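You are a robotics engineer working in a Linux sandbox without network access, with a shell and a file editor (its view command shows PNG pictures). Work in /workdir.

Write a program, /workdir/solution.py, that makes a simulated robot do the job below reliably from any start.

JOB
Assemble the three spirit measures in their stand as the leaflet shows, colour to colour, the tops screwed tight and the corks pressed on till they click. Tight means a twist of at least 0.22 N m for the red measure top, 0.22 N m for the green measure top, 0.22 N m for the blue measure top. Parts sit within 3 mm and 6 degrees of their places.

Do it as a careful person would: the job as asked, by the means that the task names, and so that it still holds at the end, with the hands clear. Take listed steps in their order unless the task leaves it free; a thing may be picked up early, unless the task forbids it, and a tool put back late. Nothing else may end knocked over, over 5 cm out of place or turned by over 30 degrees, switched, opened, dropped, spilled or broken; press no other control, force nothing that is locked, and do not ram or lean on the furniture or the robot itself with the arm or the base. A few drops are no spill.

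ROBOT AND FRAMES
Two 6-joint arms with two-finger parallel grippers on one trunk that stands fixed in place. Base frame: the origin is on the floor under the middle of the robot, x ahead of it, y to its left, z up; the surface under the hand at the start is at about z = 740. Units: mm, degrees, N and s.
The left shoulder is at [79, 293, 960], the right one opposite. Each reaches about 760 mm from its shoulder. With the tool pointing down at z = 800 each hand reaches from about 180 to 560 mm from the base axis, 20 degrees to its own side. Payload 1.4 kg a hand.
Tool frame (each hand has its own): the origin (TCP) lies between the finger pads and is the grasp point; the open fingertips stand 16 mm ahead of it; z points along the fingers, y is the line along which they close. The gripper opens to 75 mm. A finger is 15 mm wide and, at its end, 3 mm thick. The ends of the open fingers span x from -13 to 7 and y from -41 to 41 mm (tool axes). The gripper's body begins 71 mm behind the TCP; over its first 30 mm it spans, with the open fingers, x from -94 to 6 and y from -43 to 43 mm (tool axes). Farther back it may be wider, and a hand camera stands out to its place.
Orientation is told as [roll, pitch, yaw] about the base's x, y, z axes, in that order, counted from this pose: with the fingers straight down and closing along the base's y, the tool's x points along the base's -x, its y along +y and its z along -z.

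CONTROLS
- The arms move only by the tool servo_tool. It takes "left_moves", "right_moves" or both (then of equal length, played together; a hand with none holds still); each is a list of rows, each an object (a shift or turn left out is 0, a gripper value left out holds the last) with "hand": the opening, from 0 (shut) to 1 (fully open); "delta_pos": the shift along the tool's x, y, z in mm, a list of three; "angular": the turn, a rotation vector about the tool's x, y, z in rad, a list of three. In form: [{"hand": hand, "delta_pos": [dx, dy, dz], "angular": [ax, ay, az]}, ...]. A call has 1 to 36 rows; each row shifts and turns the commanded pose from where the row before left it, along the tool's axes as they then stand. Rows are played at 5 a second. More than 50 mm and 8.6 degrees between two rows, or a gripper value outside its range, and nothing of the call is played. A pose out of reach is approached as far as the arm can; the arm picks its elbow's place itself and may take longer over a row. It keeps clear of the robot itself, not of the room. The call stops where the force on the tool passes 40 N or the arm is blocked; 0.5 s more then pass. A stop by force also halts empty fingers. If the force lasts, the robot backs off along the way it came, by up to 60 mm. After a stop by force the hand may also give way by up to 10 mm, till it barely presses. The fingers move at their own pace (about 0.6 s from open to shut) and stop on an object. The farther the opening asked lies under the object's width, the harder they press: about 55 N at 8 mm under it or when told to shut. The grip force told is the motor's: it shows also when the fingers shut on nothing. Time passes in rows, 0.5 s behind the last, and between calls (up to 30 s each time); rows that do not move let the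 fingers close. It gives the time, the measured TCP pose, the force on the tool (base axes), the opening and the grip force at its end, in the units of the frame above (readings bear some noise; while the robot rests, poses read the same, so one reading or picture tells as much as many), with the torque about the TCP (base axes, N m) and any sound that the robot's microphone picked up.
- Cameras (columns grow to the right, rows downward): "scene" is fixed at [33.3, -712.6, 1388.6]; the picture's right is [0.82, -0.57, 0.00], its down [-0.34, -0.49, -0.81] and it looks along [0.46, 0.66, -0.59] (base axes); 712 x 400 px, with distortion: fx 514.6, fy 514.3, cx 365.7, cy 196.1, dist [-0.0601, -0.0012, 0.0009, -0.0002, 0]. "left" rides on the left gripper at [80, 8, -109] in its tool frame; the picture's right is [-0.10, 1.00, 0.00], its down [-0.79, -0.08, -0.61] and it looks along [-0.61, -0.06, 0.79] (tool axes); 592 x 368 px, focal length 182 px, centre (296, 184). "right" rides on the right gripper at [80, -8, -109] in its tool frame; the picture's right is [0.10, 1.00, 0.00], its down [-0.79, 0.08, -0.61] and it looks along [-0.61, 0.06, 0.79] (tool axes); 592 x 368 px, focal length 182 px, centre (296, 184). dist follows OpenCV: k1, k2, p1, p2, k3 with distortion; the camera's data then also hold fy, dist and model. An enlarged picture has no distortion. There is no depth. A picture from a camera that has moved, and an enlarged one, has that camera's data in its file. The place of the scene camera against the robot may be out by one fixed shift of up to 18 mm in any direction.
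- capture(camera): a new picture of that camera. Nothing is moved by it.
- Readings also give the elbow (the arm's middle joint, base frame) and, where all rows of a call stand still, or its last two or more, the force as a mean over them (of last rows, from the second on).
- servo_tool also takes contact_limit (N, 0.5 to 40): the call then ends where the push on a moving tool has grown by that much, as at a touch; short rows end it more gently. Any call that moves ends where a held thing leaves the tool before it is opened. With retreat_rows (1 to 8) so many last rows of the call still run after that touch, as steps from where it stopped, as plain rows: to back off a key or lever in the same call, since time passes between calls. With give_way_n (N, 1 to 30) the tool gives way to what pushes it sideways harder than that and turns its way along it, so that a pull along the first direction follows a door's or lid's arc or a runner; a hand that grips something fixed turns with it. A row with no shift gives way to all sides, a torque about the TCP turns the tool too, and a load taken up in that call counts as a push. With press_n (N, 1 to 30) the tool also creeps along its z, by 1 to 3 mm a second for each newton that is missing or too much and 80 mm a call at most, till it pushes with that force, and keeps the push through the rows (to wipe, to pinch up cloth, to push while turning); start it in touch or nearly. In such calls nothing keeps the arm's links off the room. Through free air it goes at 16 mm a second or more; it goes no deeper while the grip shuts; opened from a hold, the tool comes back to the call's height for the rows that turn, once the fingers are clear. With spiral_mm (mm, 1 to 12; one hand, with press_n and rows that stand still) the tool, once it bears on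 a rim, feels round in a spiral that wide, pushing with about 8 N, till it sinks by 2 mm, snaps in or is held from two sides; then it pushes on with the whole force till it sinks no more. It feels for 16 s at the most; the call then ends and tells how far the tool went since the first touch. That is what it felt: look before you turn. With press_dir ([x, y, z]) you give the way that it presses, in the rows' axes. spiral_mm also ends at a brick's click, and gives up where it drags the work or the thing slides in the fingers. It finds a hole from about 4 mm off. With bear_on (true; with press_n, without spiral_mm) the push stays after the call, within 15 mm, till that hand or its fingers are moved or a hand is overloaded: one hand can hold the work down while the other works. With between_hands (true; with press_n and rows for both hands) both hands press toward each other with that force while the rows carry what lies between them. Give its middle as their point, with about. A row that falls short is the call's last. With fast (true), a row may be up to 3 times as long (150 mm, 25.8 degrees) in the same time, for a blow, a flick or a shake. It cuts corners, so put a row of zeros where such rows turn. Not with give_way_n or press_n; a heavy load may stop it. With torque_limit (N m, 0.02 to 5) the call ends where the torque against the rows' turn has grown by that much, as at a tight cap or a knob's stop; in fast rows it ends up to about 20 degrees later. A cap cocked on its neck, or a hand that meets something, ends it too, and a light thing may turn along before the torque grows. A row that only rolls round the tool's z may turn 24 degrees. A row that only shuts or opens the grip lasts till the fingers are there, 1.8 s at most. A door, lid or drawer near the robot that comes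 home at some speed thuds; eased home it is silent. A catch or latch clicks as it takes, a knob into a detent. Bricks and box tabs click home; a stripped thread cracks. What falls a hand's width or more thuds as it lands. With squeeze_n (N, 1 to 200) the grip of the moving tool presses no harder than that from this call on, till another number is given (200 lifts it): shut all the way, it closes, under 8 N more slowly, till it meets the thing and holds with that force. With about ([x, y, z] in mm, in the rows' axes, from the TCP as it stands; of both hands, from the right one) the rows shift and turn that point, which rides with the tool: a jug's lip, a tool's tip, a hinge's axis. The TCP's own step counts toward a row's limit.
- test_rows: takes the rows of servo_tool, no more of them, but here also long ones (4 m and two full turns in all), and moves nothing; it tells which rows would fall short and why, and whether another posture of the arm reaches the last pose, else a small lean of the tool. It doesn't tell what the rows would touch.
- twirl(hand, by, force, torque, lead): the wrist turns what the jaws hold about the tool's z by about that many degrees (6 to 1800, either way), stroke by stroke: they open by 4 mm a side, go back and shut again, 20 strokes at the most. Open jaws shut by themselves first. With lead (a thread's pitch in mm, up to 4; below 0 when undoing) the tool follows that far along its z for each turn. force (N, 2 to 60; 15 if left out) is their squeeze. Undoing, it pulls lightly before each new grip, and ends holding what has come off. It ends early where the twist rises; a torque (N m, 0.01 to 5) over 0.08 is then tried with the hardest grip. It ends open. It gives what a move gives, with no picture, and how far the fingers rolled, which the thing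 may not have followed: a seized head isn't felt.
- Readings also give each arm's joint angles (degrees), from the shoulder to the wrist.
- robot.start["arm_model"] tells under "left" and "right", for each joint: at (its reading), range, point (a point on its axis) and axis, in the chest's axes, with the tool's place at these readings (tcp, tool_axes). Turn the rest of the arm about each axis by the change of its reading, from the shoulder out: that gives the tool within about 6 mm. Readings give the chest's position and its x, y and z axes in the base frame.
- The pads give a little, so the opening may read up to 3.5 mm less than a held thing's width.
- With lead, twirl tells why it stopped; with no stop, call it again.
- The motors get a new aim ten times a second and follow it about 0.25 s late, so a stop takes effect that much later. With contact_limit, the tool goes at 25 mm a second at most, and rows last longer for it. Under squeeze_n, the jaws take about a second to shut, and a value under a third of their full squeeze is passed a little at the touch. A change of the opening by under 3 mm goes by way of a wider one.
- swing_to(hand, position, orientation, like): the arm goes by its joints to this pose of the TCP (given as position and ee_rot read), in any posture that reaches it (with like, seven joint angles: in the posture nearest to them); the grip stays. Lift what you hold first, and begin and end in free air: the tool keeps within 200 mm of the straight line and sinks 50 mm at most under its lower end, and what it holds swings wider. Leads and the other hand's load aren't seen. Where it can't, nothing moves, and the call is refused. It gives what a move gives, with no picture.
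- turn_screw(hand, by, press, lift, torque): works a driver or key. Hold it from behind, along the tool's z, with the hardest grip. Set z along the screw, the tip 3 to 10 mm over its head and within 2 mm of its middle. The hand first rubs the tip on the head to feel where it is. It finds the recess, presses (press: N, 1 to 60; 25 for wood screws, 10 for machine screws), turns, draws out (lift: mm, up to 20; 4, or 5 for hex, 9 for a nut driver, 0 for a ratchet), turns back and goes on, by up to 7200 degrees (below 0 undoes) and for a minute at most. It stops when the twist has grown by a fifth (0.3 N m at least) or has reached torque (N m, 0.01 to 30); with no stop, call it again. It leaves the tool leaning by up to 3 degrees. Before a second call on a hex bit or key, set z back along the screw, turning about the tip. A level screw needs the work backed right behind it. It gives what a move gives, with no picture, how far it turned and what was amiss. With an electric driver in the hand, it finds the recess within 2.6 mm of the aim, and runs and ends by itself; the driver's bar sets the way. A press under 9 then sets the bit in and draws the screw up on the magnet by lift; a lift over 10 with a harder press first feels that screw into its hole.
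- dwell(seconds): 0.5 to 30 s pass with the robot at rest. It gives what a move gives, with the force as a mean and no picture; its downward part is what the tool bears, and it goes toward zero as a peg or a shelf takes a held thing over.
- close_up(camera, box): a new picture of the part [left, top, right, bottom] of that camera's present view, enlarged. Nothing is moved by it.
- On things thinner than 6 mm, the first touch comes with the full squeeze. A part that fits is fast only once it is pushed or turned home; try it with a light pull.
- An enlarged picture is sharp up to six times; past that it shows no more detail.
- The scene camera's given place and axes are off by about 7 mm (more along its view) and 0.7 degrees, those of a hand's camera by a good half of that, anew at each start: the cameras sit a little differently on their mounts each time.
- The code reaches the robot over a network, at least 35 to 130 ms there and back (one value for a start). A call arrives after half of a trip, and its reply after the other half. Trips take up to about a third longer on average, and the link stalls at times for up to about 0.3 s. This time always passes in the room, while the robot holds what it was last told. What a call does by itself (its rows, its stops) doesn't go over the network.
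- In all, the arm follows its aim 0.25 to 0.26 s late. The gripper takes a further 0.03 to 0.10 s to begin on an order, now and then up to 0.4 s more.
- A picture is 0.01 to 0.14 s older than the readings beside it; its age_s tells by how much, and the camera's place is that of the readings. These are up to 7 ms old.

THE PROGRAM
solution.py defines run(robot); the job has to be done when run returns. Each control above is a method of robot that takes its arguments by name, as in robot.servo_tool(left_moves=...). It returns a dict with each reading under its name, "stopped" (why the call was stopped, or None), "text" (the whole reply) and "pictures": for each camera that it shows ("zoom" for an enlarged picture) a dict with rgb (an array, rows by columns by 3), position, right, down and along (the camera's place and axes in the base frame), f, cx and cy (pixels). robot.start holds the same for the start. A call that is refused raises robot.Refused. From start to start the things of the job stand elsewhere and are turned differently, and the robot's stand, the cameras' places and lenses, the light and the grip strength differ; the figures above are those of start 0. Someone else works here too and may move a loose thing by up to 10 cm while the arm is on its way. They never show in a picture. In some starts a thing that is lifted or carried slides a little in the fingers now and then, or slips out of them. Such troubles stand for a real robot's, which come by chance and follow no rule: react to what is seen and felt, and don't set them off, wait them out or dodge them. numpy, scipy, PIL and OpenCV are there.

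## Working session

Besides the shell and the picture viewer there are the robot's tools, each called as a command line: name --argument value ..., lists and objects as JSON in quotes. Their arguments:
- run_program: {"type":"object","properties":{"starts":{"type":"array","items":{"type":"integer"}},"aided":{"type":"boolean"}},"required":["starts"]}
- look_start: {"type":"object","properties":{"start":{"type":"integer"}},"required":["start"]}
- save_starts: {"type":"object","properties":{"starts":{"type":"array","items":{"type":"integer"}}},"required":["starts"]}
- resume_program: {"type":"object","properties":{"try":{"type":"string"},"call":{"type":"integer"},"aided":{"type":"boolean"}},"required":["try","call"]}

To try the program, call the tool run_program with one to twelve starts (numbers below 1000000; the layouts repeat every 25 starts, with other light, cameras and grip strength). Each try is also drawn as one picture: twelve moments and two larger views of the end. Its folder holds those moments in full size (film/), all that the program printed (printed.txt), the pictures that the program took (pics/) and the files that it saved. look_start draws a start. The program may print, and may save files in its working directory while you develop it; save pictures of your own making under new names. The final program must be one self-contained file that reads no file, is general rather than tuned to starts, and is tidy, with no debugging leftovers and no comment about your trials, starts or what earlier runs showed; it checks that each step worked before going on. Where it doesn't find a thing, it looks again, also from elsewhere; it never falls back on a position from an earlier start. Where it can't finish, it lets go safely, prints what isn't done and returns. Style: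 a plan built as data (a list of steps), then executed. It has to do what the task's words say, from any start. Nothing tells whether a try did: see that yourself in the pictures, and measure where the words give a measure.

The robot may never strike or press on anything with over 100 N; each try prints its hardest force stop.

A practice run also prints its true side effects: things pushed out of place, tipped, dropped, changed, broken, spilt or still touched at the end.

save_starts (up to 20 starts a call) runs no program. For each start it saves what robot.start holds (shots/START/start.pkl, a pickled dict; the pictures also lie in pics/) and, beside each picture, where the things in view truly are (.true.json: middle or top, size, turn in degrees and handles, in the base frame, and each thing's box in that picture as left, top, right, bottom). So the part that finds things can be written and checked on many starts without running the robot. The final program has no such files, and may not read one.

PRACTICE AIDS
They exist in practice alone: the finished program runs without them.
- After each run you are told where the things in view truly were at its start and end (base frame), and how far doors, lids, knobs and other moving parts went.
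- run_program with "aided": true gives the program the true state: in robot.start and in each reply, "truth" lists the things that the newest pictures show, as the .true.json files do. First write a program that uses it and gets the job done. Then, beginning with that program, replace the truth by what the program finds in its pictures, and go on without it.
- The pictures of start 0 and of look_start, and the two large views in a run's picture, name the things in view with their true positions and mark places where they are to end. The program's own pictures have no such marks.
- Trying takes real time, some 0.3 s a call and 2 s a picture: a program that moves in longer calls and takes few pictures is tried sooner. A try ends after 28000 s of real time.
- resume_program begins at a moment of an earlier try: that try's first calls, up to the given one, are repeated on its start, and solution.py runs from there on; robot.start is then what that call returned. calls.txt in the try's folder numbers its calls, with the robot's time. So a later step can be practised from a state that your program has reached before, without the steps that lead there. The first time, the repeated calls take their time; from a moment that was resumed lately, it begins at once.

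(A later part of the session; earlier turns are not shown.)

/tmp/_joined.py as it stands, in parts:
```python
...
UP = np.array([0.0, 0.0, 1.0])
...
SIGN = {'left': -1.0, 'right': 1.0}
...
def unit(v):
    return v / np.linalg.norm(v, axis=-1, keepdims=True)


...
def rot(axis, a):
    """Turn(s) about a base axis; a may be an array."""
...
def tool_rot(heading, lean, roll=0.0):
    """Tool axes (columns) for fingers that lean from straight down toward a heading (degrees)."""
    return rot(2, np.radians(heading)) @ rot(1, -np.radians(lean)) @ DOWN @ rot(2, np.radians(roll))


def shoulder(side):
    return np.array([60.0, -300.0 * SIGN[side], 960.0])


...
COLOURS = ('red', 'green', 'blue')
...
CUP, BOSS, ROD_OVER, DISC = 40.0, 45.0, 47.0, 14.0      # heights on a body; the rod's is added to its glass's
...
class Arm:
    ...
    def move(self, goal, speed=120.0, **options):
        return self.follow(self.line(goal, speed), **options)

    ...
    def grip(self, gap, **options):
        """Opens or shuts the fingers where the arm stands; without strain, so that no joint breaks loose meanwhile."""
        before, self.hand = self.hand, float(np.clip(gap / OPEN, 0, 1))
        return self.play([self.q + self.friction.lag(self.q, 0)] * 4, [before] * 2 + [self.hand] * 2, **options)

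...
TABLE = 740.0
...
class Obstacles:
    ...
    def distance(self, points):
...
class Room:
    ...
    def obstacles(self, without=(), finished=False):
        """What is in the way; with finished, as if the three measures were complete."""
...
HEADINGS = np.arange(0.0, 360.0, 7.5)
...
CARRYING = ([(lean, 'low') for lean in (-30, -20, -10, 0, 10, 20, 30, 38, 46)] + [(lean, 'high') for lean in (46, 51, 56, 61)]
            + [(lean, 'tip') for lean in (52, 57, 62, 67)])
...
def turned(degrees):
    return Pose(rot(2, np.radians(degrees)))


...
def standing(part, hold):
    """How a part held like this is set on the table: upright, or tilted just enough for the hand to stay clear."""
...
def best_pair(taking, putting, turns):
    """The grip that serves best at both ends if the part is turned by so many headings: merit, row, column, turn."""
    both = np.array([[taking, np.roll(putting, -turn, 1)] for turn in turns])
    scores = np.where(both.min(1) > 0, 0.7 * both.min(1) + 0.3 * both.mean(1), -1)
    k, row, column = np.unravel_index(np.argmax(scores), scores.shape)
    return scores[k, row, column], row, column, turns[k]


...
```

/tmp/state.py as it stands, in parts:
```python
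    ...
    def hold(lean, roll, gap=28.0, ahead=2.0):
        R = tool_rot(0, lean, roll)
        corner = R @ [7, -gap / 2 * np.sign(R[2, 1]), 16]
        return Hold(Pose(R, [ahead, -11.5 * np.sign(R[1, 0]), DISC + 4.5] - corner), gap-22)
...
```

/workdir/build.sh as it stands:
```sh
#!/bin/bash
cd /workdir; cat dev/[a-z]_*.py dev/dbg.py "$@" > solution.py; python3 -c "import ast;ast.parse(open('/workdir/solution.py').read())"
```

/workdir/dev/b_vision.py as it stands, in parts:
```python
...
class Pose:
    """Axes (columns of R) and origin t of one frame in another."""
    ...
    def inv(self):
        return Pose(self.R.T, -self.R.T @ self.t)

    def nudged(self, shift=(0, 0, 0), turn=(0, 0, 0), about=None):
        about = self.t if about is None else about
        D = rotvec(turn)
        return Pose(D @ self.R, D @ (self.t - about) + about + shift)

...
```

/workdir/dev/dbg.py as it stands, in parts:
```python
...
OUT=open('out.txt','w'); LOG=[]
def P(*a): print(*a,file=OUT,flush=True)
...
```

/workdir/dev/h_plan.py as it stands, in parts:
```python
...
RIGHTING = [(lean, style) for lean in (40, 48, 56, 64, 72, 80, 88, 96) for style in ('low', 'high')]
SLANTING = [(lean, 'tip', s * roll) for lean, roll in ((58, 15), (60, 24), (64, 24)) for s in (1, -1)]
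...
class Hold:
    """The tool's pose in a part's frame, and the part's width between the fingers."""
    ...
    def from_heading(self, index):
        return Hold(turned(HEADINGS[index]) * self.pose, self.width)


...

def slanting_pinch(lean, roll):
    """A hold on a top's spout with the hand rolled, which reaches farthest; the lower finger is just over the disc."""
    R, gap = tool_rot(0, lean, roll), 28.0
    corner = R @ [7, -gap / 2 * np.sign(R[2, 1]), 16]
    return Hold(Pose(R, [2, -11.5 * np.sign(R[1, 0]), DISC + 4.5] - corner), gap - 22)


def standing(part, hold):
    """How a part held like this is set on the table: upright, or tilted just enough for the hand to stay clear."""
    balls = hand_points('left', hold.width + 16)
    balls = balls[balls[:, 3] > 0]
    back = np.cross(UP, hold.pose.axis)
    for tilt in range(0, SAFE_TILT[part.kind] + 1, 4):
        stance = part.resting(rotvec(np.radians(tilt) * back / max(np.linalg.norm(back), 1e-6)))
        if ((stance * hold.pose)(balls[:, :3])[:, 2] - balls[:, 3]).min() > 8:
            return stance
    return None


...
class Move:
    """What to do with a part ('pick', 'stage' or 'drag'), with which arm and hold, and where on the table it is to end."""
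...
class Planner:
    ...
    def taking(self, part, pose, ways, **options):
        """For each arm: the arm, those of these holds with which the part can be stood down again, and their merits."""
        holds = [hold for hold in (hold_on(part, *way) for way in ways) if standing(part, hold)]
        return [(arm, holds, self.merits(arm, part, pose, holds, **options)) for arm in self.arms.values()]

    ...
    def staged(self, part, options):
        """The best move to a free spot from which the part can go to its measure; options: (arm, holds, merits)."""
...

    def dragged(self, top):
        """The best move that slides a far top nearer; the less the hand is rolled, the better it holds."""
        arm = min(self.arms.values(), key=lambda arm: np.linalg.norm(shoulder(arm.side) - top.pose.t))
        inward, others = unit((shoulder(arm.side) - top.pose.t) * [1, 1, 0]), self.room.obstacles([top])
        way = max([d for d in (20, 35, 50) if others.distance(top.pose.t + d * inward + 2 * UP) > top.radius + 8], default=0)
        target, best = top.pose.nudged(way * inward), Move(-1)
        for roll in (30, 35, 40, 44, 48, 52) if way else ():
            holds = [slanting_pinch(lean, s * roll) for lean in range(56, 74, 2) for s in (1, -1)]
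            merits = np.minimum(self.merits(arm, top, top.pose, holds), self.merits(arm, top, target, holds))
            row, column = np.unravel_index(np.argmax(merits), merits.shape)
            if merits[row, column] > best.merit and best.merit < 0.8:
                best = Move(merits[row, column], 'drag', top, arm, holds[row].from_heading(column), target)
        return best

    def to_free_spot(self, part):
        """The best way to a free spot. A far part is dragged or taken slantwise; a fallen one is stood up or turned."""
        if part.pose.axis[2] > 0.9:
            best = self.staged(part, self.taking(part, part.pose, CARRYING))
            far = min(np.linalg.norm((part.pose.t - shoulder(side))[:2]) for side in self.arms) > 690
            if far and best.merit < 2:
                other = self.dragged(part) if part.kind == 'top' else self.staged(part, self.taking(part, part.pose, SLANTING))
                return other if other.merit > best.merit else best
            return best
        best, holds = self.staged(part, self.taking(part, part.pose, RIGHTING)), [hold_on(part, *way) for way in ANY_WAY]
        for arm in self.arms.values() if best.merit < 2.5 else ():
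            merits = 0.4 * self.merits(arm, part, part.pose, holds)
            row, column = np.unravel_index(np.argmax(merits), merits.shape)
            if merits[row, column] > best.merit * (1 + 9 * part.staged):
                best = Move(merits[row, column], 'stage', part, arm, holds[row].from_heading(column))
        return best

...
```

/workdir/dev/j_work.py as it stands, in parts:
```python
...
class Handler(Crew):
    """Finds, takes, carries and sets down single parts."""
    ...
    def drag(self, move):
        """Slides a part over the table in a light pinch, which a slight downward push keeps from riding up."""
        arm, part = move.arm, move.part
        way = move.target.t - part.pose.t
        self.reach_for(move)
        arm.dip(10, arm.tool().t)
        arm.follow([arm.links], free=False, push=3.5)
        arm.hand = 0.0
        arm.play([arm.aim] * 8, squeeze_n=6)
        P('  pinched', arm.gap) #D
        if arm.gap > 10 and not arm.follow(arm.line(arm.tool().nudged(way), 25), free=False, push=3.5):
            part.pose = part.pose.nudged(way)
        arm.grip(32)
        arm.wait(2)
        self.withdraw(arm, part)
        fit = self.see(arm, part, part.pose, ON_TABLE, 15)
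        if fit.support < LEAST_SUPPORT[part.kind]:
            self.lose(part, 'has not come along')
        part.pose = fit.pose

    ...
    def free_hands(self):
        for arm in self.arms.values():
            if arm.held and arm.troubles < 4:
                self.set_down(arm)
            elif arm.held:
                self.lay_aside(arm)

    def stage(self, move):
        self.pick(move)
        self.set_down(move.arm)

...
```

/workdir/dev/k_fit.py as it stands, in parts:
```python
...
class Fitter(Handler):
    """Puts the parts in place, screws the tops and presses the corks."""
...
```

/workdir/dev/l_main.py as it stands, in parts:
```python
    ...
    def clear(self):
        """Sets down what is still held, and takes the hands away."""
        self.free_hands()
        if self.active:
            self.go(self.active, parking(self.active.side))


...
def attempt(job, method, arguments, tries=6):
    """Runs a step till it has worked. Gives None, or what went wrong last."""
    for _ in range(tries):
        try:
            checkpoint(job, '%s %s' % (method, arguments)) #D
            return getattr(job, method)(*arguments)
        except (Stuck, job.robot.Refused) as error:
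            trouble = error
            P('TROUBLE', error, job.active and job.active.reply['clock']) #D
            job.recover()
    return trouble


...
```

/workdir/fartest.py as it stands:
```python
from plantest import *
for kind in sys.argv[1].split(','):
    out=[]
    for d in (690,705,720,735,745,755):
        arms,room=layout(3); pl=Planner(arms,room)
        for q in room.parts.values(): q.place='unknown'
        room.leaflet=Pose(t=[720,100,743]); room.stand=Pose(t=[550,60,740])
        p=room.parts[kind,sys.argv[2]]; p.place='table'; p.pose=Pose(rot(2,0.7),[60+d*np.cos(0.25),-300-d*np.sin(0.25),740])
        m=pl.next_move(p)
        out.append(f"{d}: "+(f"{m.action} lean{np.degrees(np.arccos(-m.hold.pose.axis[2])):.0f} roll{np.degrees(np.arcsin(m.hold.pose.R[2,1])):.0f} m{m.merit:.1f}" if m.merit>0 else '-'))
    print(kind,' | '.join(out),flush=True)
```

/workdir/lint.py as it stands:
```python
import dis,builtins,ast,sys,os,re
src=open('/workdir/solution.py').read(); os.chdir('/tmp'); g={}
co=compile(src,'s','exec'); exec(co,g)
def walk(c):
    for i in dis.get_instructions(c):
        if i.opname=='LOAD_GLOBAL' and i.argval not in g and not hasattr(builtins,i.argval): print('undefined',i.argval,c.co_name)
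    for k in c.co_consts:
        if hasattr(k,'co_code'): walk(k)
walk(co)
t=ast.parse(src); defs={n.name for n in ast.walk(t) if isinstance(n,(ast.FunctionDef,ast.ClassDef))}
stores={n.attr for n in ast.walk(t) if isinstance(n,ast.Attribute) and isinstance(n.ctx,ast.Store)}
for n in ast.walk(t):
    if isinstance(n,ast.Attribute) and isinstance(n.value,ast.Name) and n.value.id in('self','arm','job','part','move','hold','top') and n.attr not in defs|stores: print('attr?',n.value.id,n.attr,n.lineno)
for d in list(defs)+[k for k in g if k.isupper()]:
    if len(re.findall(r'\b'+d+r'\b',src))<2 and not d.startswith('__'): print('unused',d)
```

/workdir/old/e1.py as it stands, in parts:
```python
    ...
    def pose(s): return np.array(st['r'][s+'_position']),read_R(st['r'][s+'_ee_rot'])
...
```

```bash
cd /workdir; python3 - <<'E'
p='dev/h_plan.py'; s=open(p).read()
old=s[s.index("def slanting_pinch"):s.index("def standing")]
new='''def slanting_pinch(part, lean, roll):
    """A hold with the hand rolled, which reaches farthest: one finger low at the part's side, the other on its upper rim."""
    below, level, above = {'spool': (10.5, 4.5, 7.5), 'glass': (20, part.height - 30, 20), 'top': (8, DISC + 4.5, 7),
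                           'cork': (15.5, 4.5, 11.5)}[part.kind]
    R = tool_rot(0, lean, roll)
    gap = np.abs(R[1:, 1]) @ [below + above, part.height - level] + 7
    corner = R @ [7, -gap / 2 * np.sign(R[2, 1]), 16]
    return Hold(Pose(R, [2, -(below + 3.5) * np.sign(R[1, 0]), level] - corner), gap - 22)


'''
s=s.replace(old,new)
old=s[s.index("    def dragged"):s.index("    def to_free_spot")]
new='''    def dragged(self, part):
        """The best move that slides a far part nearer; the less the hand is rolled, the better it holds."""
        arm = min(self.arms.values(), key=lambda arm: np.linalg.norm(shoulder(arm.side) - part.pose.t))
        inward, others = unit((shoulder(arm.side) - part.pose.t) * [1, 1, 0]), self.room.obstacles([part])
        way = max([d for d in (20, 35, 50) if others.distance(part.pose.t + d * inward + 2 * UP) > part.radius + 8], default=0)
        target, best = part.pose.nudged(way * inward), Move(-1)
        for roll in (30, 35, 40, 44, 48, 52) if way else ():
            holds = [slanting_pinch(part, lean, s * roll) for lean in range(52, 74, 2) for s in (1, -1)]
            merits = np.minimum(self.merits(arm, part, part.pose, holds), self.merits(arm, part, target, holds))
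            row, column = np.unravel_index(np.argmax(merits), merits.shape)
            if merits[row, column] > best.merit and best.merit < 0.8:
                best = Move(merits[row, column], 'drag', part, arm, holds[row].from_heading(column), target)
        return best

'''
s=s.replace(old,new)
old=s[s.index("            if far and best.merit < 2:"):s.index("        best, holds = self.staged(part, self.taking(part, part.pose, RIGHTING))")]
new='''            if far and best.merit < 2:
                other = self.staged(part, self.taking(part, part.pose, SLANTING)) if part.kind == 'body' else self.dragged(part)
                return other if other.merit > best.merit else best
            return best
'''
s=s.replace(old,new)
open(p,'w').write(s)
E
(python3 fartest.py cork,spool green & python3 fartest.py glass,top red & python3 fartest.py glass,body blue & wait); nproc
```

```text
glass 690: stage lean57 roll0 m14.5 | 705: stage lean62 roll0 m14.0 | 720: stage lean67 roll0 m9.9 | 735: stage lean67 roll0 m7.6 | 745: stage lean67 roll0 m2.6 | 755: drag lean72 roll-33 m0.9
glass 690: stage lean52 roll0 m8.2 | 705: stage lean57 roll0 m5.4 | 720: drag lean60 roll-26 m2.5 | 735: drag lean64 roll-35 m1.2 | 745: drag lean68 roll-40 m1.1 | 755: drag lean72 roll-49 m1.4
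cork 690: stage lean52 roll0 m8.2 | 705: drag lean56 roll-24 m5.5 | 720: drag lean60 roll-30 m4.1 | 735: drag lean64 roll-39 m2.9 | 745: drag lean68 roll-47 m3.2 | 755: -
body 690: stage lean62 roll0 m14.5 | 705: stage lean67 roll0 m14.5 | 720: stage lean67 roll0 m11.0 | 735: stage lean67 roll0 m3.6 | 745: - | 755: -
spool 690: stage lean52 roll0 m7.5 | 705: drag lean56 roll-24 m6.2 | 720: drag lean58 roll-25 m0.9 | 735: drag lean64 roll-39 m1.4 | 745: drag lean66 roll-43 m0.9 | 755: -
top 690: stage lean52 roll0 m7.9 | 705: stage lean57 roll0 m3.7 | 720: drag lean62 roll-26 m5.1 | 735: drag lean64 roll-31 m2.8 | 745: drag lean68 roll-40 m3.2 | 755: drag lean72 roll-49 m2.7
2
```

```bash
cd /workdir; cat stress2.py; cat hb.sh; python3 - <<'E'
p='dev/j_work.py'; s=open(p).read()
s=s.replace("        arm.grip(32)\n","        arm.grip(move.hold.width + 26)\n")
open(p,'w').write(s)
E
```

```text
# stress harness: lets parts fall on purpose over their seats, and tries the last resort
TESTS = {}
def tests(job):
    if not TESTS:
        rng = np.random.default_rng(int(abs(job.robot.start['left_position'][0] * 1000 + job.robot.start['right_position'][1] * 77)))
        for k, how in zip(rng.permutation(KINDS), ('aligned', 'aligned', 'hover', 'aside', 'carry')):
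            TESTS[str(k), COLOURS[rng.integers(3)]] = how
        TESTS['seed'] = rng
        P('TESTS', TESTS)
    return TESTS
def report(job, arm, part, how):
    P('TEST DROP', how, part, (arm.tool() * arm.grasp).t, arm.reply['clock'])
    r = job.robot.capture(camera='scene')
    for t in r.get('truth', []):
        if part.kind in t['name'] and (part.kind in ('glass', 'spool') or part.colour in t['name']): P('    TRUTH', t['name'], t['centre'], t['yaw'], t['tilt'])
    raise Stuck('test drop')
def fall(job, arm, how):
    part = arm.held
    del TESTS[part.kind, part.colour]
    if how == 'aside':
        arm.troubles = 4
        raise Stuck('test of the last resort')
    arm.grip(arm.gap + 10); arm.wait(3)
    arm.held, part.pose, part.place = None, arm.tool() * arm.grasp, 'unknown'
    report(job, arm, part, how)
_line_up = Fitter.line_up
def line_up_dropping(self, arm, like, bias):
    how = tests(self).get((arm.held.kind, arm.held.colour))
    if how in ('hover', 'aside'): fall(self, arm, how)
    base = _line_up(self, arm, like, bias)
    if how == 'aligned': fall(self, arm, how)
    return base
Fitter.line_up = line_up_dropping
_go = Crew.go
def go_dropping(self, arm, goal, gap=None):
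    part = arm.held
    if not (part and tests(self).get((part.kind, part.colour)) == 'carry' and self.active is arm):
        return _go(self, arm, goal, gap)
    del TESTS[part.kind, part.colour]
    path = route(arm, goal, self.room.obstacles())
    k = int(min(TESTS['seed'].integers(9, 14), len(path) - 1))
    play = arm.play
    opened = min((arm.gap + 12) / OPEN, 1)
    arm.play = lambda aims, hands=None, **o: play(aims, [0.0] * (len(aims) - 2) + [opened] * 2, **o)
    arm.follow(path[:k], rest=0)
    del arm.play
    arm.hand = opened; arm.wait(3); arm.grip(0)
    report(self, arm, part, 'carry')
Crew.go = go_dropping
#!/bin/bash
# hb.sh run call script.py : build with a saved state and a test script (defines script(job))
cd /workdir; echo "STATE=$(cat runs/$1/state_$2.txt)" > /tmp/state.py; cat $3 >> /tmp/state.py
cat >> /tmp/state.py <<'PY'

def run(robot):
    robot = Counted(robot)
    job = Fitter(robot); restore(job, STATE)
    try: script(job)
    finally: dump(); P('END', job.active.reply['clock'], robot.n)
PY
./build.sh /tmp/state.py
```

```bash
cd /workdir; cat > stress3.py <<'E'

# stress harness: carries a cork, a spool and a glass to the edge of the reach first
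def tr(job, part):
    r = job.robot.capture(camera='scene')
    for t in r.get('truth', []):
        if part.kind in t['name'] and np.linalg.norm(np.array(t['centre'][:2]) - part.pose.t[:2]) < 60: P('    TRUTH', t['name'], t['centre'], t['yaw'], t['tilt'], 'believed', part.pose.t)
def put_far(job, part, goal_dist, rng):
    pl, best = job.planner, Move(-1)
    obst = job.room.obstacles([part])
    for arm, holds, taking in pl.taking(part, part.pose, CARRYING):
        rows = np.flatnonzero(taking.max(1) > 2)
        if not len(rows): continue
        holds, taking = [holds[r] for r in rows], taking[rows]
        stances = [standing(part, h) for h in holds]
        for b in range(0, 30, 4):
            d = rot(2, np.radians(-b * SIGN[arm.side]))[:, 0]
            spot = shoulder(arm.side) * [1, 1, 0] + 692 * d + UP * TABLE
            if min(obst.distance(spot + k * d + 2 * UP) for k in (-30, 0, 50)) < 70: continue
            putting = pl.merits(arm, part, Pose(t=spot), [Hold(s * h.pose, h.width) for s, h in zip(stances, holds)])
            score, row, column, turn = best_pair(taking, putting, range(48))
            if score > best.merit:
                heading = turned(HEADINGS[column])
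                best = Move(score, 'stage', part, arm, holds[row].from_heading(column), Pose(t=spot) * turned(HEADINGS[turn]) * heading * stances[row] * heading.inv())
    P('TEST FAR', part, best.merit)
    if best.merit <= 0: return False
    pl.putting_down = lambda arm: best.target
    try: job.stage(best)
    finally: del pl.putting_down
    part.staged = False
    tr(job, part)
    arm = best.arm
    out = unit((part.pose.t - shoulder(arm.side)) * [1, 1, 0])
    far = np.linalg.norm((part.pose.t - shoulder(arm.side))[:2])
    target, mv = part.pose.nudged((goal_dist - far) * out), Move(-1)
    for roll in (30, 35, 40, 44, 48, 52):
        holds = [slanting_pinch(part, lean, s * roll) for lean in range(52, 74, 2) for s in (1, -1)]
        merits = np.minimum(pl.merits(arm, part, part.pose, holds), pl.merits(arm, part, target, holds))
        row, column = np.unravel_index(np.argmax(merits), merits.shape)
        if merits[row, column] > mv.merit and mv.merit < 0.8:
            mv = Move(merits[row, column], 'drag', part, arm, holds[row].from_heading(column), target)
    P('TEST DRAG OUT', part, mv.merit, target.t, mv.merit > 0 and np.degrees(np.arcsin(mv.hold.pose.R[2, 1])))
    if mv.merit > 0:
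        try: job.drag(mv)
        finally: tr(job, part); part.failed.clear()
    return True
_make_room = Fitter.make_room
DONE = []
def make_room_far(self):
    rng = np.random.default_rng(int(abs(self.robot.start['left_position'][0] * 1000)))
    for kind in ('cork', 'spool', 'glass'):
        if kind not in DONE:
            DONE.append(kind)
            self.free_hands()
            parts = [self.room.parts[kind, c] for c in (['red'] if kind == 'glass' else rng.permutation(COLOURS))]
            for part in parts:
                if part.place == 'table' and put_far(self, part, rng.uniform(725, 743), rng): break
    _make_room(self)
Fitter.make_room = make_room_far
_drag = Handler.drag
def drag_told(self, move):
    _drag(self, move)
    P('  DRAGGED', move.part, move.part.pose.t - move.target.t); tr(self, move.part)
Handler.drag = drag_told
E
./build.sh stress3.py; python3 lint.py
```

```text
undefined STATE run
undefined STATE run
```

run_program --starts '[26,27,28,30]' --aided true

```text
start 26: the program ran to its end; ended at 2559 s after 1730 calls; force stops 0; side effects: none; picture: runs/031_start26/film.png
truly, at the start (base frame, mm): red measure body middle [436.0, 82.0, 781.0], turned 105.0 degrees; valve spool middle [433.0, -92.0, 750.0], turned -118.0 degrees; short sight glass middle [606.0, 101.0, 758.0], turned -113.0 degrees; green measure body middle [415.0, 277.0, 788.0], turned -13.0 degrees; valve spool middle [614.0, 18.0, 750.0], turned 90.0 degrees; medium sight glass middle [370.0, -225.0, 764.0], turned -32.0 degrees; blue measure body middle [341.0, 75.0, 797.0], turned -98.0 degrees; valve spool middle [643.0, -363.0, 750.0], turned -39.0 degrees; tall sight glass middle [773.0, 243.0, 774.0], turned 36.0 degrees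; red measure top middle [398.0, -315.0, 757.0], turned -105.0 degrees; red collared cork middle [645.0, -435.0, 754.0], turned 134.0 degrees; green measure top middle [478.0, -285.0, 757.0], turned 8.0 degrees; green collared cork middle [423.0, -397.0, 754.0], turned 167.0 degrees; blue measure top middle [556.0, -354.0, 757.0], turned -158.0 degrees; blue collared cork middle [636.0, -133.0, 754.0], turned -61.0 degrees
truly, at the end (base frame, mm): red measure body middle [550.0, 5.0, 789.0], turned 88.0 degrees; valve spool middle [550.0, -90.0, 803.0], turned -127.0 degrees; short sight glass middle [550.0, 5.0, 806.0], turned -79.0 degrees; green measure body middle [550.0, -90.0, 796.0], turned -92.0 degrees; valve spool middle [550.0, 4.0, 803.0], turned 103.0 degrees; medium sight glass middle [550.0, -90.0, 812.0], turned -36.0 degrees; blue measure body middle [550.0, -185.0, 805.0], turned -92.0 degrees; valve spool middle [550.0, -185.0, 803.0], turned -31.0 degrees; tall sight glass middle [551.0, -185.0, 822.0], turned -24.0 degrees; red measure top middle [550.0, 5.0, 841.0], turned -85.0 degrees; red collared cork middle [550.0, 5.0, 852.0], turned 165.0 degrees; green measure top middle [550.0, -90.0, 854.0], turned -27.0 degrees; green collared cork middle [550.0, -90.0, 865.0], turned -136.0 degrees; blue measure top middle [550.0, -185.0, 873.0], turned -150.0 degrees; blue collared cork middle [550.0, -185.0, 884.0], turned -67.0 degrees
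The three measures are assembled.

start 27: the program ran to its end; ended at 1996 s after 1322 calls; force stops 0; side effects: none; picture: runs/031_start27/film.png
truly, at the start (base frame, mm): red measure body middle [649.0, 62.0, 781.0], turned 50.0 degrees; valve spool middle [661.0, 373.0, 750.0], turned -76.0 degrees; short sight glass middle [620.0, 190.0, 758.0], turned -163.0 degrees; green measure body middle [467.0, 220.0, 788.0], turned 68.0 degrees; valve spool middle [395.0, 138.0, 750.0], turned 53.0 degrees; medium sight glass middle [349.0, -15.0, 764.0], turned 5.0 degrees; blue measure body middle [307.0, 181.0, 797.0], turned 106.0 degrees; valve spool middle [441.0, 302.0, 750.0], turned 65.0 degrees; tall sight glass middle [387.0, 389.0, 774.0], turned -98.0 degrees; red measure top middle [700.0, -357.0, 757.0], turned 121.0 degrees; red collared cork middle [424.0, 52.0, 754.0], turned -50.0 degrees; green measure top middle [567.0, -274.0, 757.0], turned 168.0 degrees; green collared cork middle [425.0, -290.0, 754.0], turned 58.0 degrees; blue measure top middle [429.0, -151.0, 757.0], turned 140.0 degrees; blue collared cork middle [625.0, -128.0, 754.0], turned 66.0 degrees; pink pane middle [424.0, -778.0, 750.0], turned -54.0 degrees
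truly, at the end (base frame, mm): red measure body middle [550.0, 105.0, 789.0], turned 91.0 degrees; valve spool middle [550.0, -84.0, 803.0], turned -106.0 degrees; short sight glass middle [794.0, 322.0, 760.0], turned 134.0 degrees; green measure body middle [550.0, 10.0, 796.0], turned 88.0 degrees; valve spool middle [551.0, 10.0, 803.0], turned 50.0 degrees; medium sight glass middle [551.0, 10.0, 812.0], turned 23.0 degrees; blue measure body middle [550.0, -85.0, 805.0], turned 89.0 degrees; valve spool middle [780.0, 348.0, 750.0], turned 44.0 degrees; tall sight glass middle [550.0, -84.0, 822.0], turned -151.0 degrees; red measure top middle [700.0, -357.0, 757.0], turned 121.0 degrees; red collared cork middle [424.0, 52.0, 754.0], turned -50.0 degrees; green measure top middle [550.0, 10.0, 854.0], turned 146.0 degrees; green collared cork middle [550.0, 10.0, 865.0], turned 87.0 degrees; blue measure top middle [550.0, -85.0, 873.0], turned 122.0 degrees; blue collared cork middle [550.0, -85.0, 884.0], turned 128.0 degrees
Not done: fitting the spool of the red measure (the spool for the red measure cannot be reached).
Not done: fitting the glass of the red measure (an earlier step failed).
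Not done: fitting the top of the red measure (an earlier step failed).
Not done: screwing the red top tight (an earlier step failed).
Not done: fitting the cork of the red measure (an earlier step failed).
Not done: checking the red measure (an earlier step failed).

start 28: the program ran to its end; ended at 2689 s after 1789 calls; force stops 0; side effects: none; picture: runs/031_start28/film.png
truly, at the start (base frame, mm): red measure body middle [444.0, 65.0, 781.0], turned 53.0 degrees; valve spool middle [379.0, 123.0, 750.0], turned 97.0 degrees; short sight glass middle [275.0, 171.0, 758.0], turned 120.0 degrees; green measure body middle [496.0, 250.0, 788.0], turned -130.0 degrees; valve spool middle [620.0, -5.0, 750.0], turned 175.0 degrees; medium sight glass middle [480.0, 349.0, 764.0], turned -159.0 degrees; blue measure body middle [687.0, 173.0, 797.0], turned -116.0 degrees; valve spool middle [509.0, -374.0, 750.0], turned -152.0 degrees; tall sight glass middle [440.0, -161.0, 774.0], turned -67.0 degrees; red measure top middle [505.0, -437.0, 757.0], turned -136.0 degrees; red collared cork middle [632.0, -435.0, 754.0], turned 12.0 degrees; green measure top middle [627.0, -328.0, 757.0], turned -83.0 degrees; green collared cork middle [437.0, -491.0, 754.0], turned 40.0 degrees; blue measure top middle [591.0, -603.0, 757.0], turned 132.0 degrees; blue collared cork middle [633.0, -157.0, 754.0], turned -156.0 degrees
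truly, at the end (base frame, mm): red measure body middle [550.0, -46.0, 789.0], turned 89.0 degrees; valve spool middle [550.0, -46.0, 803.0], turned 116.0 degrees; short sight glass middle [550.0, -45.0, 806.0], turned 113.0 degrees; green measure body middle [550.0, -140.0, 796.0], turned -92.0 degrees; valve spool middle [550.0, -139.0, 803.0], turned 174.0 degrees; medium sight glass middle [550.0, -139.0, 812.0], turned 145.0 degrees; blue measure body middle [550.0, -235.0, 805.0], turned 88.0 degrees; valve spool middle [550.0, -235.0, 803.0], turned -71.0 degrees; tall sight glass middle [550.0, -235.0, 822.0], turned -83.0 degrees; red measure top middle [550.0, -46.0, 841.0], turned -81.0 degrees; red collared cork middle [550.0, -46.0, 852.0], turned 132.0 degrees; green measure top middle [550.0, -140.0, 854.0], turned -92.0 degrees; green collared cork middle [550.0, -140.0, 865.0], turned 78.0 degrees; blue measure top middle [550.0, -235.0, 873.0], turned 155.0 degrees; blue collared cork middle [550.0, -235.0, 884.0], turned -162.0 degrees; scrap tray middle [510.0, 715.0, 753.0], turned -90.0 degrees
The three measures are assembled.

start 30: the program ran to its end; ended at 2508 s after 1685 calls; force stops 0; side effects: none; picture: runs/031_start30/film.png
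truly, at the start (base frame, mm): red measure body middle [503.0, 406.0, 781.0], turned -31.0 degrees; valve spool middle [669.0, 192.0, 750.0], turned 44.0 degrees; short sight glass middle [560.0, 564.0, 758.0], turned -56.0 degrees; green measure body middle [619.0, 384.0, 788.0], turned -98.0 degrees; valve spool middle [404.0, 115.0, 750.0], turned -22.0 degrees; medium sight glass middle [646.0, 280.0, 764.0], turned 134.0 degrees; blue measure body middle [444.0, 202.0, 797.0], turned -97.0 degrees; valve spool middle [656.0, -131.0, 750.0], turned 66.0 degrees; tall sight glass middle [544.0, 259.0, 774.0], turned 70.0 degrees; red measure top middle [521.0, -469.0, 757.0], turned -178.0 degrees; red collared cork middle [490.0, -260.0, 754.0], turned 131.0 degrees; green measure top middle [637.0, 53.0, 757.0], turned -155.0 degrees; green collared cork middle [364.0, 13.0, 754.0], turned -43.0 degrees; blue measure top middle [753.0, -220.0, 757.0], turned -94.0 degrees; blue collared cork middle [516.0, -171.0, 754.0], turned 80.0 degrees; pink pane middle [424.0, -728.0, 750.0], turned -54.0 degrees
truly, at the end (base frame, mm): red measure body middle [550.0, 155.0, 789.0], turned -92.0 degrees; valve spool middle [550.0, 60.0, 803.0], turned 12.0 degrees; short sight glass middle [550.0, 155.0, 806.0], turned -120.0 degrees; green measure body middle [550.0, 60.0, 796.0], turned -92.0 degrees; valve spool middle [550.0, 155.0, 803.0], turned -4.0 degrees; medium sight glass middle [550.0, 61.0, 812.0], turned 104.0 degrees; blue measure body middle [550.0, -35.0, 805.0], turned -92.0 degrees; valve spool middle [550.0, -35.0, 803.0], turned 64.0 degrees; tall sight glass middle [550.0, -35.0, 822.0], turned 25.0 degrees; red measure top middle [550.0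, 155.0, 841.0], turned -74.0 degrees; red collared cork middle [550.0, 155.0, 852.0], turned -169.0 degrees; green measure top middle [550.0, 60.0, 854.0], turned 162.0 degrees; green collared cork middle [550.0, 60.0, 865.0], turned -20.0 degrees; blue measure top middle [550.0, -35.0, 873.0], turned -77.0 degrees; blue collared cork middle [550.0, -35.0, 884.0], turned 21.0 degrees; pink pane middle [424.0, -728.0, 750.0], turned -54.0 degrees
The three measures are assembled.
```

```bash
cd /workdir; for s in 26 27 28 30; do echo "== $s"; grep -E "TEST|TRUTH|DRAGGED|pinched|TROUBLE|PICK.*drag|STOPPED|SWING" runs/031_start$s/out.txt | cut -c1-210; done
```

```text
== 26
TEST FAR green cork 7.27618836634462
    TRUTH green collared cork [678.0, -585.0, 754.0] 160.0 0 believed [ 690.96 -580.42  735.66]
TEST DRAG OUT green cork 1.8619449879320629 [ 727.66 -596.73  735.66] -35.291298891272945
PICK green cork right merit 1.9 [ 690.96 -580.42  735.66] lean 64 drag 245.1
STOPPED stopped in row 8 (right hand): the held thing left the tool; the commanded pose is now the measured one [0.0, -0.2, -0.2]
  pinched 5.1
  DRAGGED green cork [-46.41  10.54  -0.25]
    TRUTH green collared cork [668.0, -591.0, 754.0] 179.0 0 believed [ 681.25 -586.2   735.41]
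    TRUTH green collared cork [668.0, -591.0, 754.0] 179.0 0 believed [ 681.25 -586.2   735.41]
TEST FAR spool for the red measure 6.021621082864357
    TRUTH valve spool [742.0, 389.0, 750.0] 149.0 0 believed [742.54 395.52 735.83]
TEST DRAG OUT spool for the red measure 1.1908683510906897 [785.04 401.47 735.83] 34.57940090431598
PICK spool for the red measure left merit 1.2 [742.54 395.52 735.83] lean 62 drag 320.2
  pinched 18.7
  DRAGGED spool for the red measure [-9.7   2.    0.33]
    TRUTH valve spool [774.0, 396.0, 750.0] 106.0 0 believed [775.34 403.48 736.16]
    TRUTH valve spool [774.0, 396.0, 750.0] 106.0 0 believed [775.34 403.48 736.16]
TEST FAR red glass 7.170280441700711
    TRUTH short sight glass [724.0, 481.0, 758.0] -31.0 0 believed [722.79 488.23 735.91]
TEST DRAG OUT red glass 1.3289808208693594 [763.03 499.66 735.91] 31.032692663449673
PICK red glass left merit 1.3 [722.79 488.23 735.91] lean 64 drag 394.3
  pinched 49.3
  DRAGGED red glass [-6.19 -4.58  0.34]
    TRUTH short sight glass [757.0, 487.0, 758.0] -48.0 0 believed [756.84 495.08 736.24]
    TRUTH short sight glass [757.0, 487.0, 758.0] -48.0 0 believed [756.84 495.08 736.24]
PICK spool for the red measure left merit 2.6 [775.34 403.48 736.16] lean 60 drag 631.4
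  pinched 17.3
STOPPED stopped in row 5 (left hand): the held thing left the tool; the commanded pose is now the measured one [-7.1, -0.6, 3.1]
  DRAGGED spool for the red measure [39.04 19.36 -0.32]
    TRUTH valve spool [764.0, 408.0, 750.0] 115.0 0 believed [764.89 415.68 735.84]
PICK spool for the red measure left merit 2.0 [764.89 415.68 735.84] lean 58 drag 714.7
  pinched 14.6
  DRAGGED spool for the red measure [-8.01 -2.31 -0.24]
    TRUTH valve spool [707.0, 403.0, 750.0] 140.0 0 believed [707.55 405.27 735.6 ]
PICK red glass left merit 3.9 [756.84 495.08 736.24] lean 62 drag 802.8
  pinched 47.9
  DRAGGED red glass [ 3.37 -3.49 -0.56]
    TRUTH short sight glass [712.0, 471.0, 758.0] -41.0 0 believed [712.06 478.11 735.68]
TROUBLE the red top is not seen where it was 1223.6
== 27
TEST FAR blue cork 7.274434173646904
    TRUTH blue collared cork [746.0, -482.0, 754.0] 32.0 0 believed [ 732.35 -486.    732.82]
TEST DRAG OUT blue cork 2.2517008602189725 [ 764.85 -494.99  732.82] -35.291298891272945
PICK blue cork right merit 2.3 [ 732.35 -486.    732.82] lean 64 drag 365.4
  pinched 29.7
STOPPED stopped in row 13 (right hand): the held thing left the tool; the commanded pose is now the measured one [3.5, 0.1, -0.8]
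  DRAGGED blue cork [-38.67  -0.64   1.16]
    TRUTH blue collared cork [738.0, -496.0, 754.0] 92.0 0 believed [ 726.18 -495.63  733.99]
    TRUTH blue collared cork [738.0, -496.0, 754.0] 92.0 0 believed [ 726.18 -495.63  733.99]
TEST FAR spool for the red measure 6.926784147240616
    TRUTH valve spool [765.0, 298.0, 750.0] 50.0 0 believed [754.13 294.18 733.22]
TEST DRAG OUT spool for the red measure 2.4988698950623163 [785.39 293.92 733.22] 38.63484769929159
PICK spool for the red measure left merit 2.5 [754.13 294.18 733.22] lean 64 drag 442.9
  pinched 16.4
STOPPED stopped in row 8 (left hand): the held thing left the tool; the commanded pose is now the measured one [4.3, 1.6, -0.6]
    TRUTH valve spool [774.0, 328.0, 750.0] 26.0 0 believed [753.42 293.57 732.66]
TROUBLE the spool for the red measure has not come along 472.6
TEST FAR red glass 7.286718317866168
    TRUTH short sight glass [756.0, 302.0, 758.0] -177.0 0 believed [744.53 298.52 732.35]
TEST DRAG OUT red glass 2.6422694856602726 [787.52 298.42 732.35] 35.959673846836
PICK red glass left merit 2.6 [744.53 298.52 732.35] lean 66 drag 517.2
  pinched 47.9
STOPPED stopped in row 15 (left hand): the held thing left the tool; the commanded pose is now the measured one [-2.5, -0.1, 0.8]
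    TRUTH short sight glass [794.0, 322.0, 760.0] 134.0 6 believed [744.36 296.18 732.51]
TROUBLE the red glass has not come along 545.7
TROUBLE the spool for the red measure cannot be reached 765.0
TROUBLE the spool for the red measure cannot be reached 780.8
TROUBLE the spool for the red measure cannot be reached 796.8
TROUBLE the spool for the red measure cannot be reached 814.1
TROUBLE the spool for the red measure cannot be reached 828.9
TROUBLE the spool for the red measure cannot be reached 838.7
== 28
TEST FAR red cork 7.260053999260771
    TRUTH red collared cork [731.0, -492.0, 754.0] -26.0 0 believed [ 722.72 -491.13  737.79]
TEST DRAG OUT red cork 1.5023629498940247 [ 764.02 -503.04  737.79] -35.291298891272945
PICK red cork right merit 1.5 [ 722.72 -491.13  737.79] lean 64 drag 373.0
  pinched 33.7
STOPPED stopped in row 12 (right hand): the held thing left the tool; the commanded pose is now the measured one [6.7, -2.3, -0.4]
    TRUTH red collared cork [731.0, -530.0, 754.0] 81.0 0 believed [ 721.55 -491.68  736.39]
TROUBLE the red cork has not come along 403.9
TEST FAR spool for the red measure 7.079537805545691
    TRUTH valve spool [731.0, -492.0, 750.0] 22.0 0 believed [ 721.69 -491.12  736.39]
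TEST DRAG OUT spool for the red measure 2.808828322508606 [ 763.94 -503.32  736.39] -38.63484769929159
PICK spool for the red measure right merit 2.8 [ 721.69 -491.12  736.39] lean 64 drag 464.8
  pinched 16.0
STOPPED stopped in row 6 (right hand): the held thing left the tool; the commanded pose is now the measured one [-0.9, 0.8, 0.9]
  DRAGGED spool for the red measure [-50.79  -2.21   1.73]
    TRUTH valve spool [721.0, -509.0, 750.0] 81.0 0 believed [ 713.15 -505.53  738.12]
    TRUTH valve spool [721.0, -509.0, 750.0] 81.0 0 believed [ 713.15 -505.53  738.12]
TEST FAR red glass 7.052798230340426
    TRUTH short sight glass [756.0, 298.0, 758.0] -158.0 0 believed [748.01 299.39 735.78]
TEST DRAG OUT red glass 1.2854342237191703 [790.9  299.35 735.78] 31.032692663449673
PICK red glass left merit 1.3 [748.01 299.39 735.78] lean 64 drag 544.1
  pinched 49.4
  DRAGGED red glass [-11.33  -2.06   0.41]
    TRUTH short sight glass [786.0, 297.0, 758.0] -180.0 0 believed [779.57 297.29 736.19]
    TRUTH short sight glass [786.0, 297.0, 758.0] -180.0 0 believed [779.57 297.29 736.19]
PICK red glass left merit 2.1 [779.57 297.29 736.19] lean 60 drag 1110.6
  pinched 45.0
  DRAGGED red glass [ 4.92  1.79 -0.17]
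    TRUTH short sight glass [742.0, 297.0, 758.0] -180.0 0 believed [734.48 299.26 736.02]
== 30
TEST FAR blue cork 7.2850231876128895
    TRUTH blue collared cork [737.0, 485.0, 754.0] 149.0 0 believed [722.61 489.32 734.34]
TEST DRAG OUT blue cork 1.584243591657087 [766.16 501.76 734.34] 35.291298891272945
PICK blue cork left merit 1.6 [722.61 489.32 734.34] lean 64 drag 253.0
  pinched 28.5
STOPPED stopped in row 9 (left hand): the held thing left the tool; the commanded pose is now the measured one [4.8, 0.7, -1.1]
    TRUTH blue collared cork [733.0, 512.0, 754.0] 103.0 0 believed [721.37 489.29 734.3 ]
TROUBLE the blue cork has not come along 279.5
TEST FAR spool for the blue measure 6.931371713244196
TROUBLE the spool for the blue measure is not seen where it was set down 334.4
TEST FAR red glass 7.324992502735885
TROUBLE the red glass is not seen where it was 354.1
TROUBLE the blue body is not seen in the fingers 559.1
```

```bash
cd /workdir; python3 st.py 031 2>&1 | tail -30 | cut -c1-220; grep -n -B12 -A10 "blue body is not seen in the fingers" runs/031_start30/out.txt | cut -c1-200; grep -n -B6 -A12 "not seen where it was set down" runs/031_start30/out.txt | cut -c1-200
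```

```text
sits z top 11 [3.23 3.26 3.42 3.52 3.54]
sup FIT body body 79 [0.1  0.55 0.64 0.72 0.74]
sup FIT cork body 11 [0.41 0.43 0.49 0.55 0.55]
sup FIT cork cork 77 [0.61 0.64 0.72 0.81 0.83]
sup FIT cork top 77 [0.43 0.52 0.6  0.81 0.87]
sup FIT glass body 71 [0.36 0.39 0.51 0.66 0.73]
sup FIT glass glass 72 [0.43 0.52 0.68 0.77 0.78]
sup FIT spool body 69 [0.49 0.55 0.66 0.72 0.74]
sup FIT spool spool 69 [0.52 0.62 0.75 0.83 0.84]
sup FIT top glass 78 [0.59 0.61 0.68 0.75 0.77]
sup FIT top top 67 [0.59 0.61 0.74 0.8  0.84]
sup HLD body body 14 [0.12 0.24 0.67 0.73 0.73]
sup HLD cork cork 22 [0.57 0.59 0.73 0.82 0.84]
sup HLD glass glass 17 [0.61 0.63 0.71 0.81 0.82]
sup HLD spool spool 17 [0.55 0.56 0.7  0.8  0.82]
sup HLD top top 14 [0.54 0.59 0.78 0.84 0.85]
sup PIC body body 42 [0.53 0.59 0.68 0.76 0.79]
sup PIC cork cork 91 [0.07 0.57 0.73 0.84 0.86]
sup PIC glass glass 75 [0.03 0.55 0.69 0.79 0.83]
sup PIC spool spool 75 [0.13 0.5  0.66 0.81 0.89]
sup PIC top top 44 [0.08 0.59 0.72 0.81 0.82]
sup SCR top glass 170 [0.51 0.52 0.64 0.74 0.79]
sup SCR top top 170 [0.58 0.61 0.72 0.79 0.83]
sup SET body body 2 [0.73 0.73 0.73 0.74 0.74]
sup SET cork cork 22 [0.48 0.51 0.69 0.78 0.78]
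sup SET glass glass 12 [0.62 0.63 0.66 0.68 0.69]
sup SET spool spool 12 [0.48 0.51 0.61 0.73 0.74]
sup SET top top 6 [0.61 0.62 0.69 0.69 0.69]
sup rod 11 [0.3  0.44 0.66 0.73 0.75]
sup stand 160 [0.37 0.63 0.75 0.81 0.82]
160-  SITS green body [ 0.7   0.36 -0.32] tilt 0.3
161-CHECKPOINT 339 fit ('body', 'blue') trims 35
162-PICK blue body left merit 14.5 [431.11 206.23 738.69] lean 34 pick 541.3
163-   see blue body sup 0.65 187 [-1.6  -1.56  0.05] [-0.03  0.5  -0.55]
164-  off [ -1.78  -1.32 -78.32]
165-   see blue body sup 0.66 196 [-1.33 -0.35 -0.49] [-0.03 -0.09 -2.14]
166-  off [-0.09 -1.74 -6.99]
167-   see blue body sup 0.66 193 [-0.06 -0.73 -0.07] [ 0.    0.05 -0.54]
168-  off [ 0.37 -0.67  0.35]
169-  gripped 6.7 49.5 [ 0.53 -0.69  0.41]
170-   see blue body sup 0.12 208 [ 1.23 -0.22  0.73] [ 1.3   0.67 -0.33]
171-   see blue body sup 0.31 150 [-0.72 -0.4   0.1 ] [-0.71  0.16 -0.8 ]
172:TROUBLE the blue body is not seen in the fingers 559.1
173-CHECKPOINT 355 fit ('body', 'blue') trims 35
174-FIT blue body 566.8
175-   see blue body sup 0.10 216 [ 0.34 -4.24  1.46] [-0.57  1.08  0.45]
176-   see blue body sup 0.66 216 [-0.13 -0.05  0.05] [-0.16  0.07  0.56]
177-  SLID blue body [  0.88   0.43 -25.31] [-0.42 -0.27  4.56] 573.4
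178-   stand sup 0.76 [-0.78 -0.45 -1.36] [0.34 0.31 0.18]
179-  align [-4.59  0.76] gap -0.3 [ 0.5   1.44 -3.85]
180-   see blue body sup 0.65 214 [ 0.97 -0.43 -0.2 ] [-0.37 -0.91  1.81]
181-   stand sup 0.76 [-0.09 -1.13  0.22] [0.27 0.07 0.17]
182-  align [-1.09  0.23] gap 1.4 [ 0.18  0.82 -1.51]
73-  gripped 13.7 30.9 [1.68 0.57 0.24]
74-   see spool for the blue measure sup 0.66 281 [-0.44 -0.02  0.08] [ 0.01  0.05 -0.  ]
75-SET DOWN spool for the blue measure [ 745.27 -396.31  740.  ] [0. 0. 1.] 316.3
76-   see spool for the blue measure sup 0.53 280 [-0.02 -0.02 -0.  ] [-0.12  0.08  0.01]
77-  down [-2.87  0.36 -1.74]
78-   see spool for the blue measure sup 0.48 333 [-0.43 -0.06 -4.25] [-0.53  0.56  0.  ]
79:TROUBLE the spool for the blue measure is not seen where it was set down 334.4
80-CHECKPOINT 213 make_room () trims 14
81-TEST FAR red glass 7.324992502735885
82-PICK red glass left merit 7.3 [544.5  568.22 738.8 ] lean 52 stage 292.6
83-   see red glass sup 0.03 694 [-4.38  4.52  0.53] [ 0.11  0.04 -0.02]
84-TROUBLE the red glass is not seen where it was 354.1
85-CHECKPOINT 222 make_room () trims 14
86-  scan spool for the blue measure [ 738.48 -397.04  737.9 ] sup 0.81 wk 0.71 106 None [0.01 0.01 1.  ]
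87-  scan red glass [469.78 609.14 740.98] sup 0.70 wk 0.56 394 red [ 0.01 -0.    1.  ]
88-PICK green top left merit 13.0 [622.6   56.39 738.92] lean 46 stage 384.1
89-   see green top sup 0.70 259 [ 0.15 -0.46 -1.89] [-0.01  0.1   0.01]
90-  off [  1.2   -1.54 -47.08]
91-   see green top sup 0.73 314 [-0.49 -0.11 -0.34] [ 0.08 -0.09 -0.04]
```

```bash
cd /workdir; for s in 26 27 28 30; do echo "== $s"; grep -E "  scan " runs/031_start$s/out.txt | awk '{for(i=1;i<=NF;i++) if($i=="sup") print $(i+1), $(i+3)}' | sort -k2 -n | head -14 | tr '\n' ';'; echo; grep -E "CHECKPOINT .* (make_room|fit \('body', 'red)" runs/031_start$s/out.txt | head -3; grep -c "  off " runs/031_start$s/out.txt; grep -c "^PICK" runs/031_start$s/out.txt; done; uptime; ls -la --time-style=full-iso runs/031_start*/out.txt
```

```text
== 26
0.00 0.00;0.00 0.00;0.00 0.00;0.28 0.23;0.63 0.53;0.67 0.55;0.70 0.56;0.70 0.66;0.80 0.66;0.82 0.69;0.71 0.71;0.78 0.72;0.83 0.74;0.77 0.75;
CHECKPOINT 131 make_room () trims 0
CHECKPOINT 310 fit ('body', 'red') trims 38
91
29
== 27
0.00 0.00;0.16 0.13;0.41 0.25;0.59 0.48;0.68 0.55;0.74 0.56;0.66 0.57;0.69 0.57;0.74 0.57;0.75 0.57;0.75 0.57;0.69 0.60;0.65 0.61;0.69 0.62;
CHECKPOINT 199 make_room () trims 0
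CHECKPOINT 296 make_room () trims 14
CHECKPOINT 341 make_room () trims 17
55
18
== 28
0.00 0.00;0.00 0.00;0.00 0.00;0.21 0.16;0.27 0.21;0.61 0.48;0.53 0.51;0.70 0.57;0.66 0.63;0.68 0.64;0.72 0.64;0.80 0.65;0.69 0.67;0.72 0.68;
CHECKPOINT 206 make_room () trims 0
CHECKPOINT 259 make_room () trims 11
CHECKPOINT 389 fit ('body', 'red') trims 32
84
27
== 30
0.16 0.11;0.56 0.54;0.70 0.56;0.73 0.60;0.77 0.62;0.66 0.63;0.74 0.63;0.78 0.64;0.71 0.70;0.72 0.70;0.74 0.71;0.76 0.71;0.81 0.71;0.75 0.74;
CHECKPOINT 129 make_room () trims 0
CHECKPOINT 181 make_room () trims 7
CHECKPOINT 213 make_room () trims 14
81
25
 08:06:34 up 14:09,  0 users,  load average: 0.00, 0.01, 0.06
-rw-r--r-- 1 agent agent 78385 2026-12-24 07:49:42.194915429 +0000 runs/031_start26/out.txt
-rw-r--r-- 1 agent agent 54052 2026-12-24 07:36:24.766881795 +0000 runs/031_start27/out.txt
-rw-r--r-- 1 agent agent 75701 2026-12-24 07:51:49.230920787 +0000 runs/031_start28/out.txt
-rw-r--r-- 1 agent agent 71599 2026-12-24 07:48:18.554911901 +0000 runs/031_start30/out.txt
```

```bash
cd /workdir; python3 - <<'E'
p='dev/h_plan.py'; s=open(p).read()
old=s[s.index("            if far and best.merit < 2:"):s.index("        best, holds = self.staged(part, self.taking(part, part.pose, RIGHTING))")]
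new='''            if far and best.merit < 2 and part.kind in ('body', 'cork'):
                best = max(best, self.staged(part, self.taking(part, part.pose, SLANTING)), key=lambda move: move.merit)
            if far and best.merit < {'body': -1, 'cork': 0.1}.get(part.kind, 2):
                best = max(best, self.dragged(part), key=lambda move: move.merit)
            return best
'''
s=s.replace(old,new)
s=s.replace("if far and best.merit < {'body': -1, 'cork': 0.1}.get(part.kind, 2):","if far and part.kind != 'body' and best.merit < (0.1 if part.kind == 'cork' else 2):")
open(p,'w').write(s)
p='dev/l_main.py'; s=open(p).read()
s=s.replace("except (Stuck, job.robot.Refused) as error:","except (Stuck, ValueError, job.robot.Refused) as error:")
open(p,'w').write(s)
E
cat > tidy.sh <<'E'
#!/bin/bash
cd /workdir; { cat dev/head.txt; cat dev/[a-z]_*.py | grep -v '#D$'; } > solution.py; python3 -c "import ast;ast.parse(open('/workdir/solution.py').read())"
E
chmod +x tidy.sh
cat > dev/head.txt <<'E'
"""Assembles the three spirit measures in their stand: body, spool, glass, top and cork, colour to colour.

The hands' cameras find the stand and the parts by fitting their edges, and the arms are calibrated against the stand.
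The job is a list of steps (see plan); each step checks its result in pictures and is tried again if it went wrong.
Lengths are in mm; angles are in radians, but for leans, headings and other values that are named as degrees.
"""
E
./tidy.sh; python3 lint.py; grep -n "#D\|P(\|LOG\|print(" solution.py | grep -v "UP(" ; wc solution.py; awk 'length>130' solution.py | wc -l; cat lint.py; python3 fartest.py cork green
```

```text
2242:            print(f'Not done: {title} ({trouble}).')
2246:        print('The three measures are assembled.')
  2246  14912 115980 solution.py
0
import dis,builtins,ast,sys,os,re
src=open('/workdir/solution.py').read(); os.chdir('/tmp'); g={}
co=compile(src,'s','exec'); exec(co,g)
def walk(c):
    for i in dis.get_instructions(c):
        if i.opname=='LOAD_GLOBAL' and i.argval not in g and not hasattr(builtins,i.argval): print('undefined',i.argval,c.co_name)
    for k in c.co_consts:
        if hasattr(k,'co_code'): walk(k)
walk(co)
t=ast.parse(src); defs={n.name for n in ast.walk(t) if isinstance(n,(ast.FunctionDef,ast.ClassDef))}
stores={n.attr for n in ast.walk(t) if isinstance(n,ast.Attribute) and isinstance(n.ctx,ast.Store)}
for n in ast.walk(t):
    if isinstance(n,ast.Attribute) and isinstance(n.value,ast.Name) and n.value.id in('self','arm','job','part','move','hold','top') and n.attr not in defs|stores: print('attr?',n.value.id,n.attr,n.lineno)
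for d in list(defs)+[k for k in g if k.isupper()]:
    if len(re.findall(r'\b'+d+r'\b',src))<2 and not d.startswith('__'): print('unused',d)
cork 690: stage lean52 roll0 m8.2 | 705: stage lean58 roll-13 m2.7 | 720: stage lean58 roll-13 m2.7 | 735: drag lean64 roll-39 m2.9 | 745: drag lean68 roll-47 m3.2 | 755: -
```

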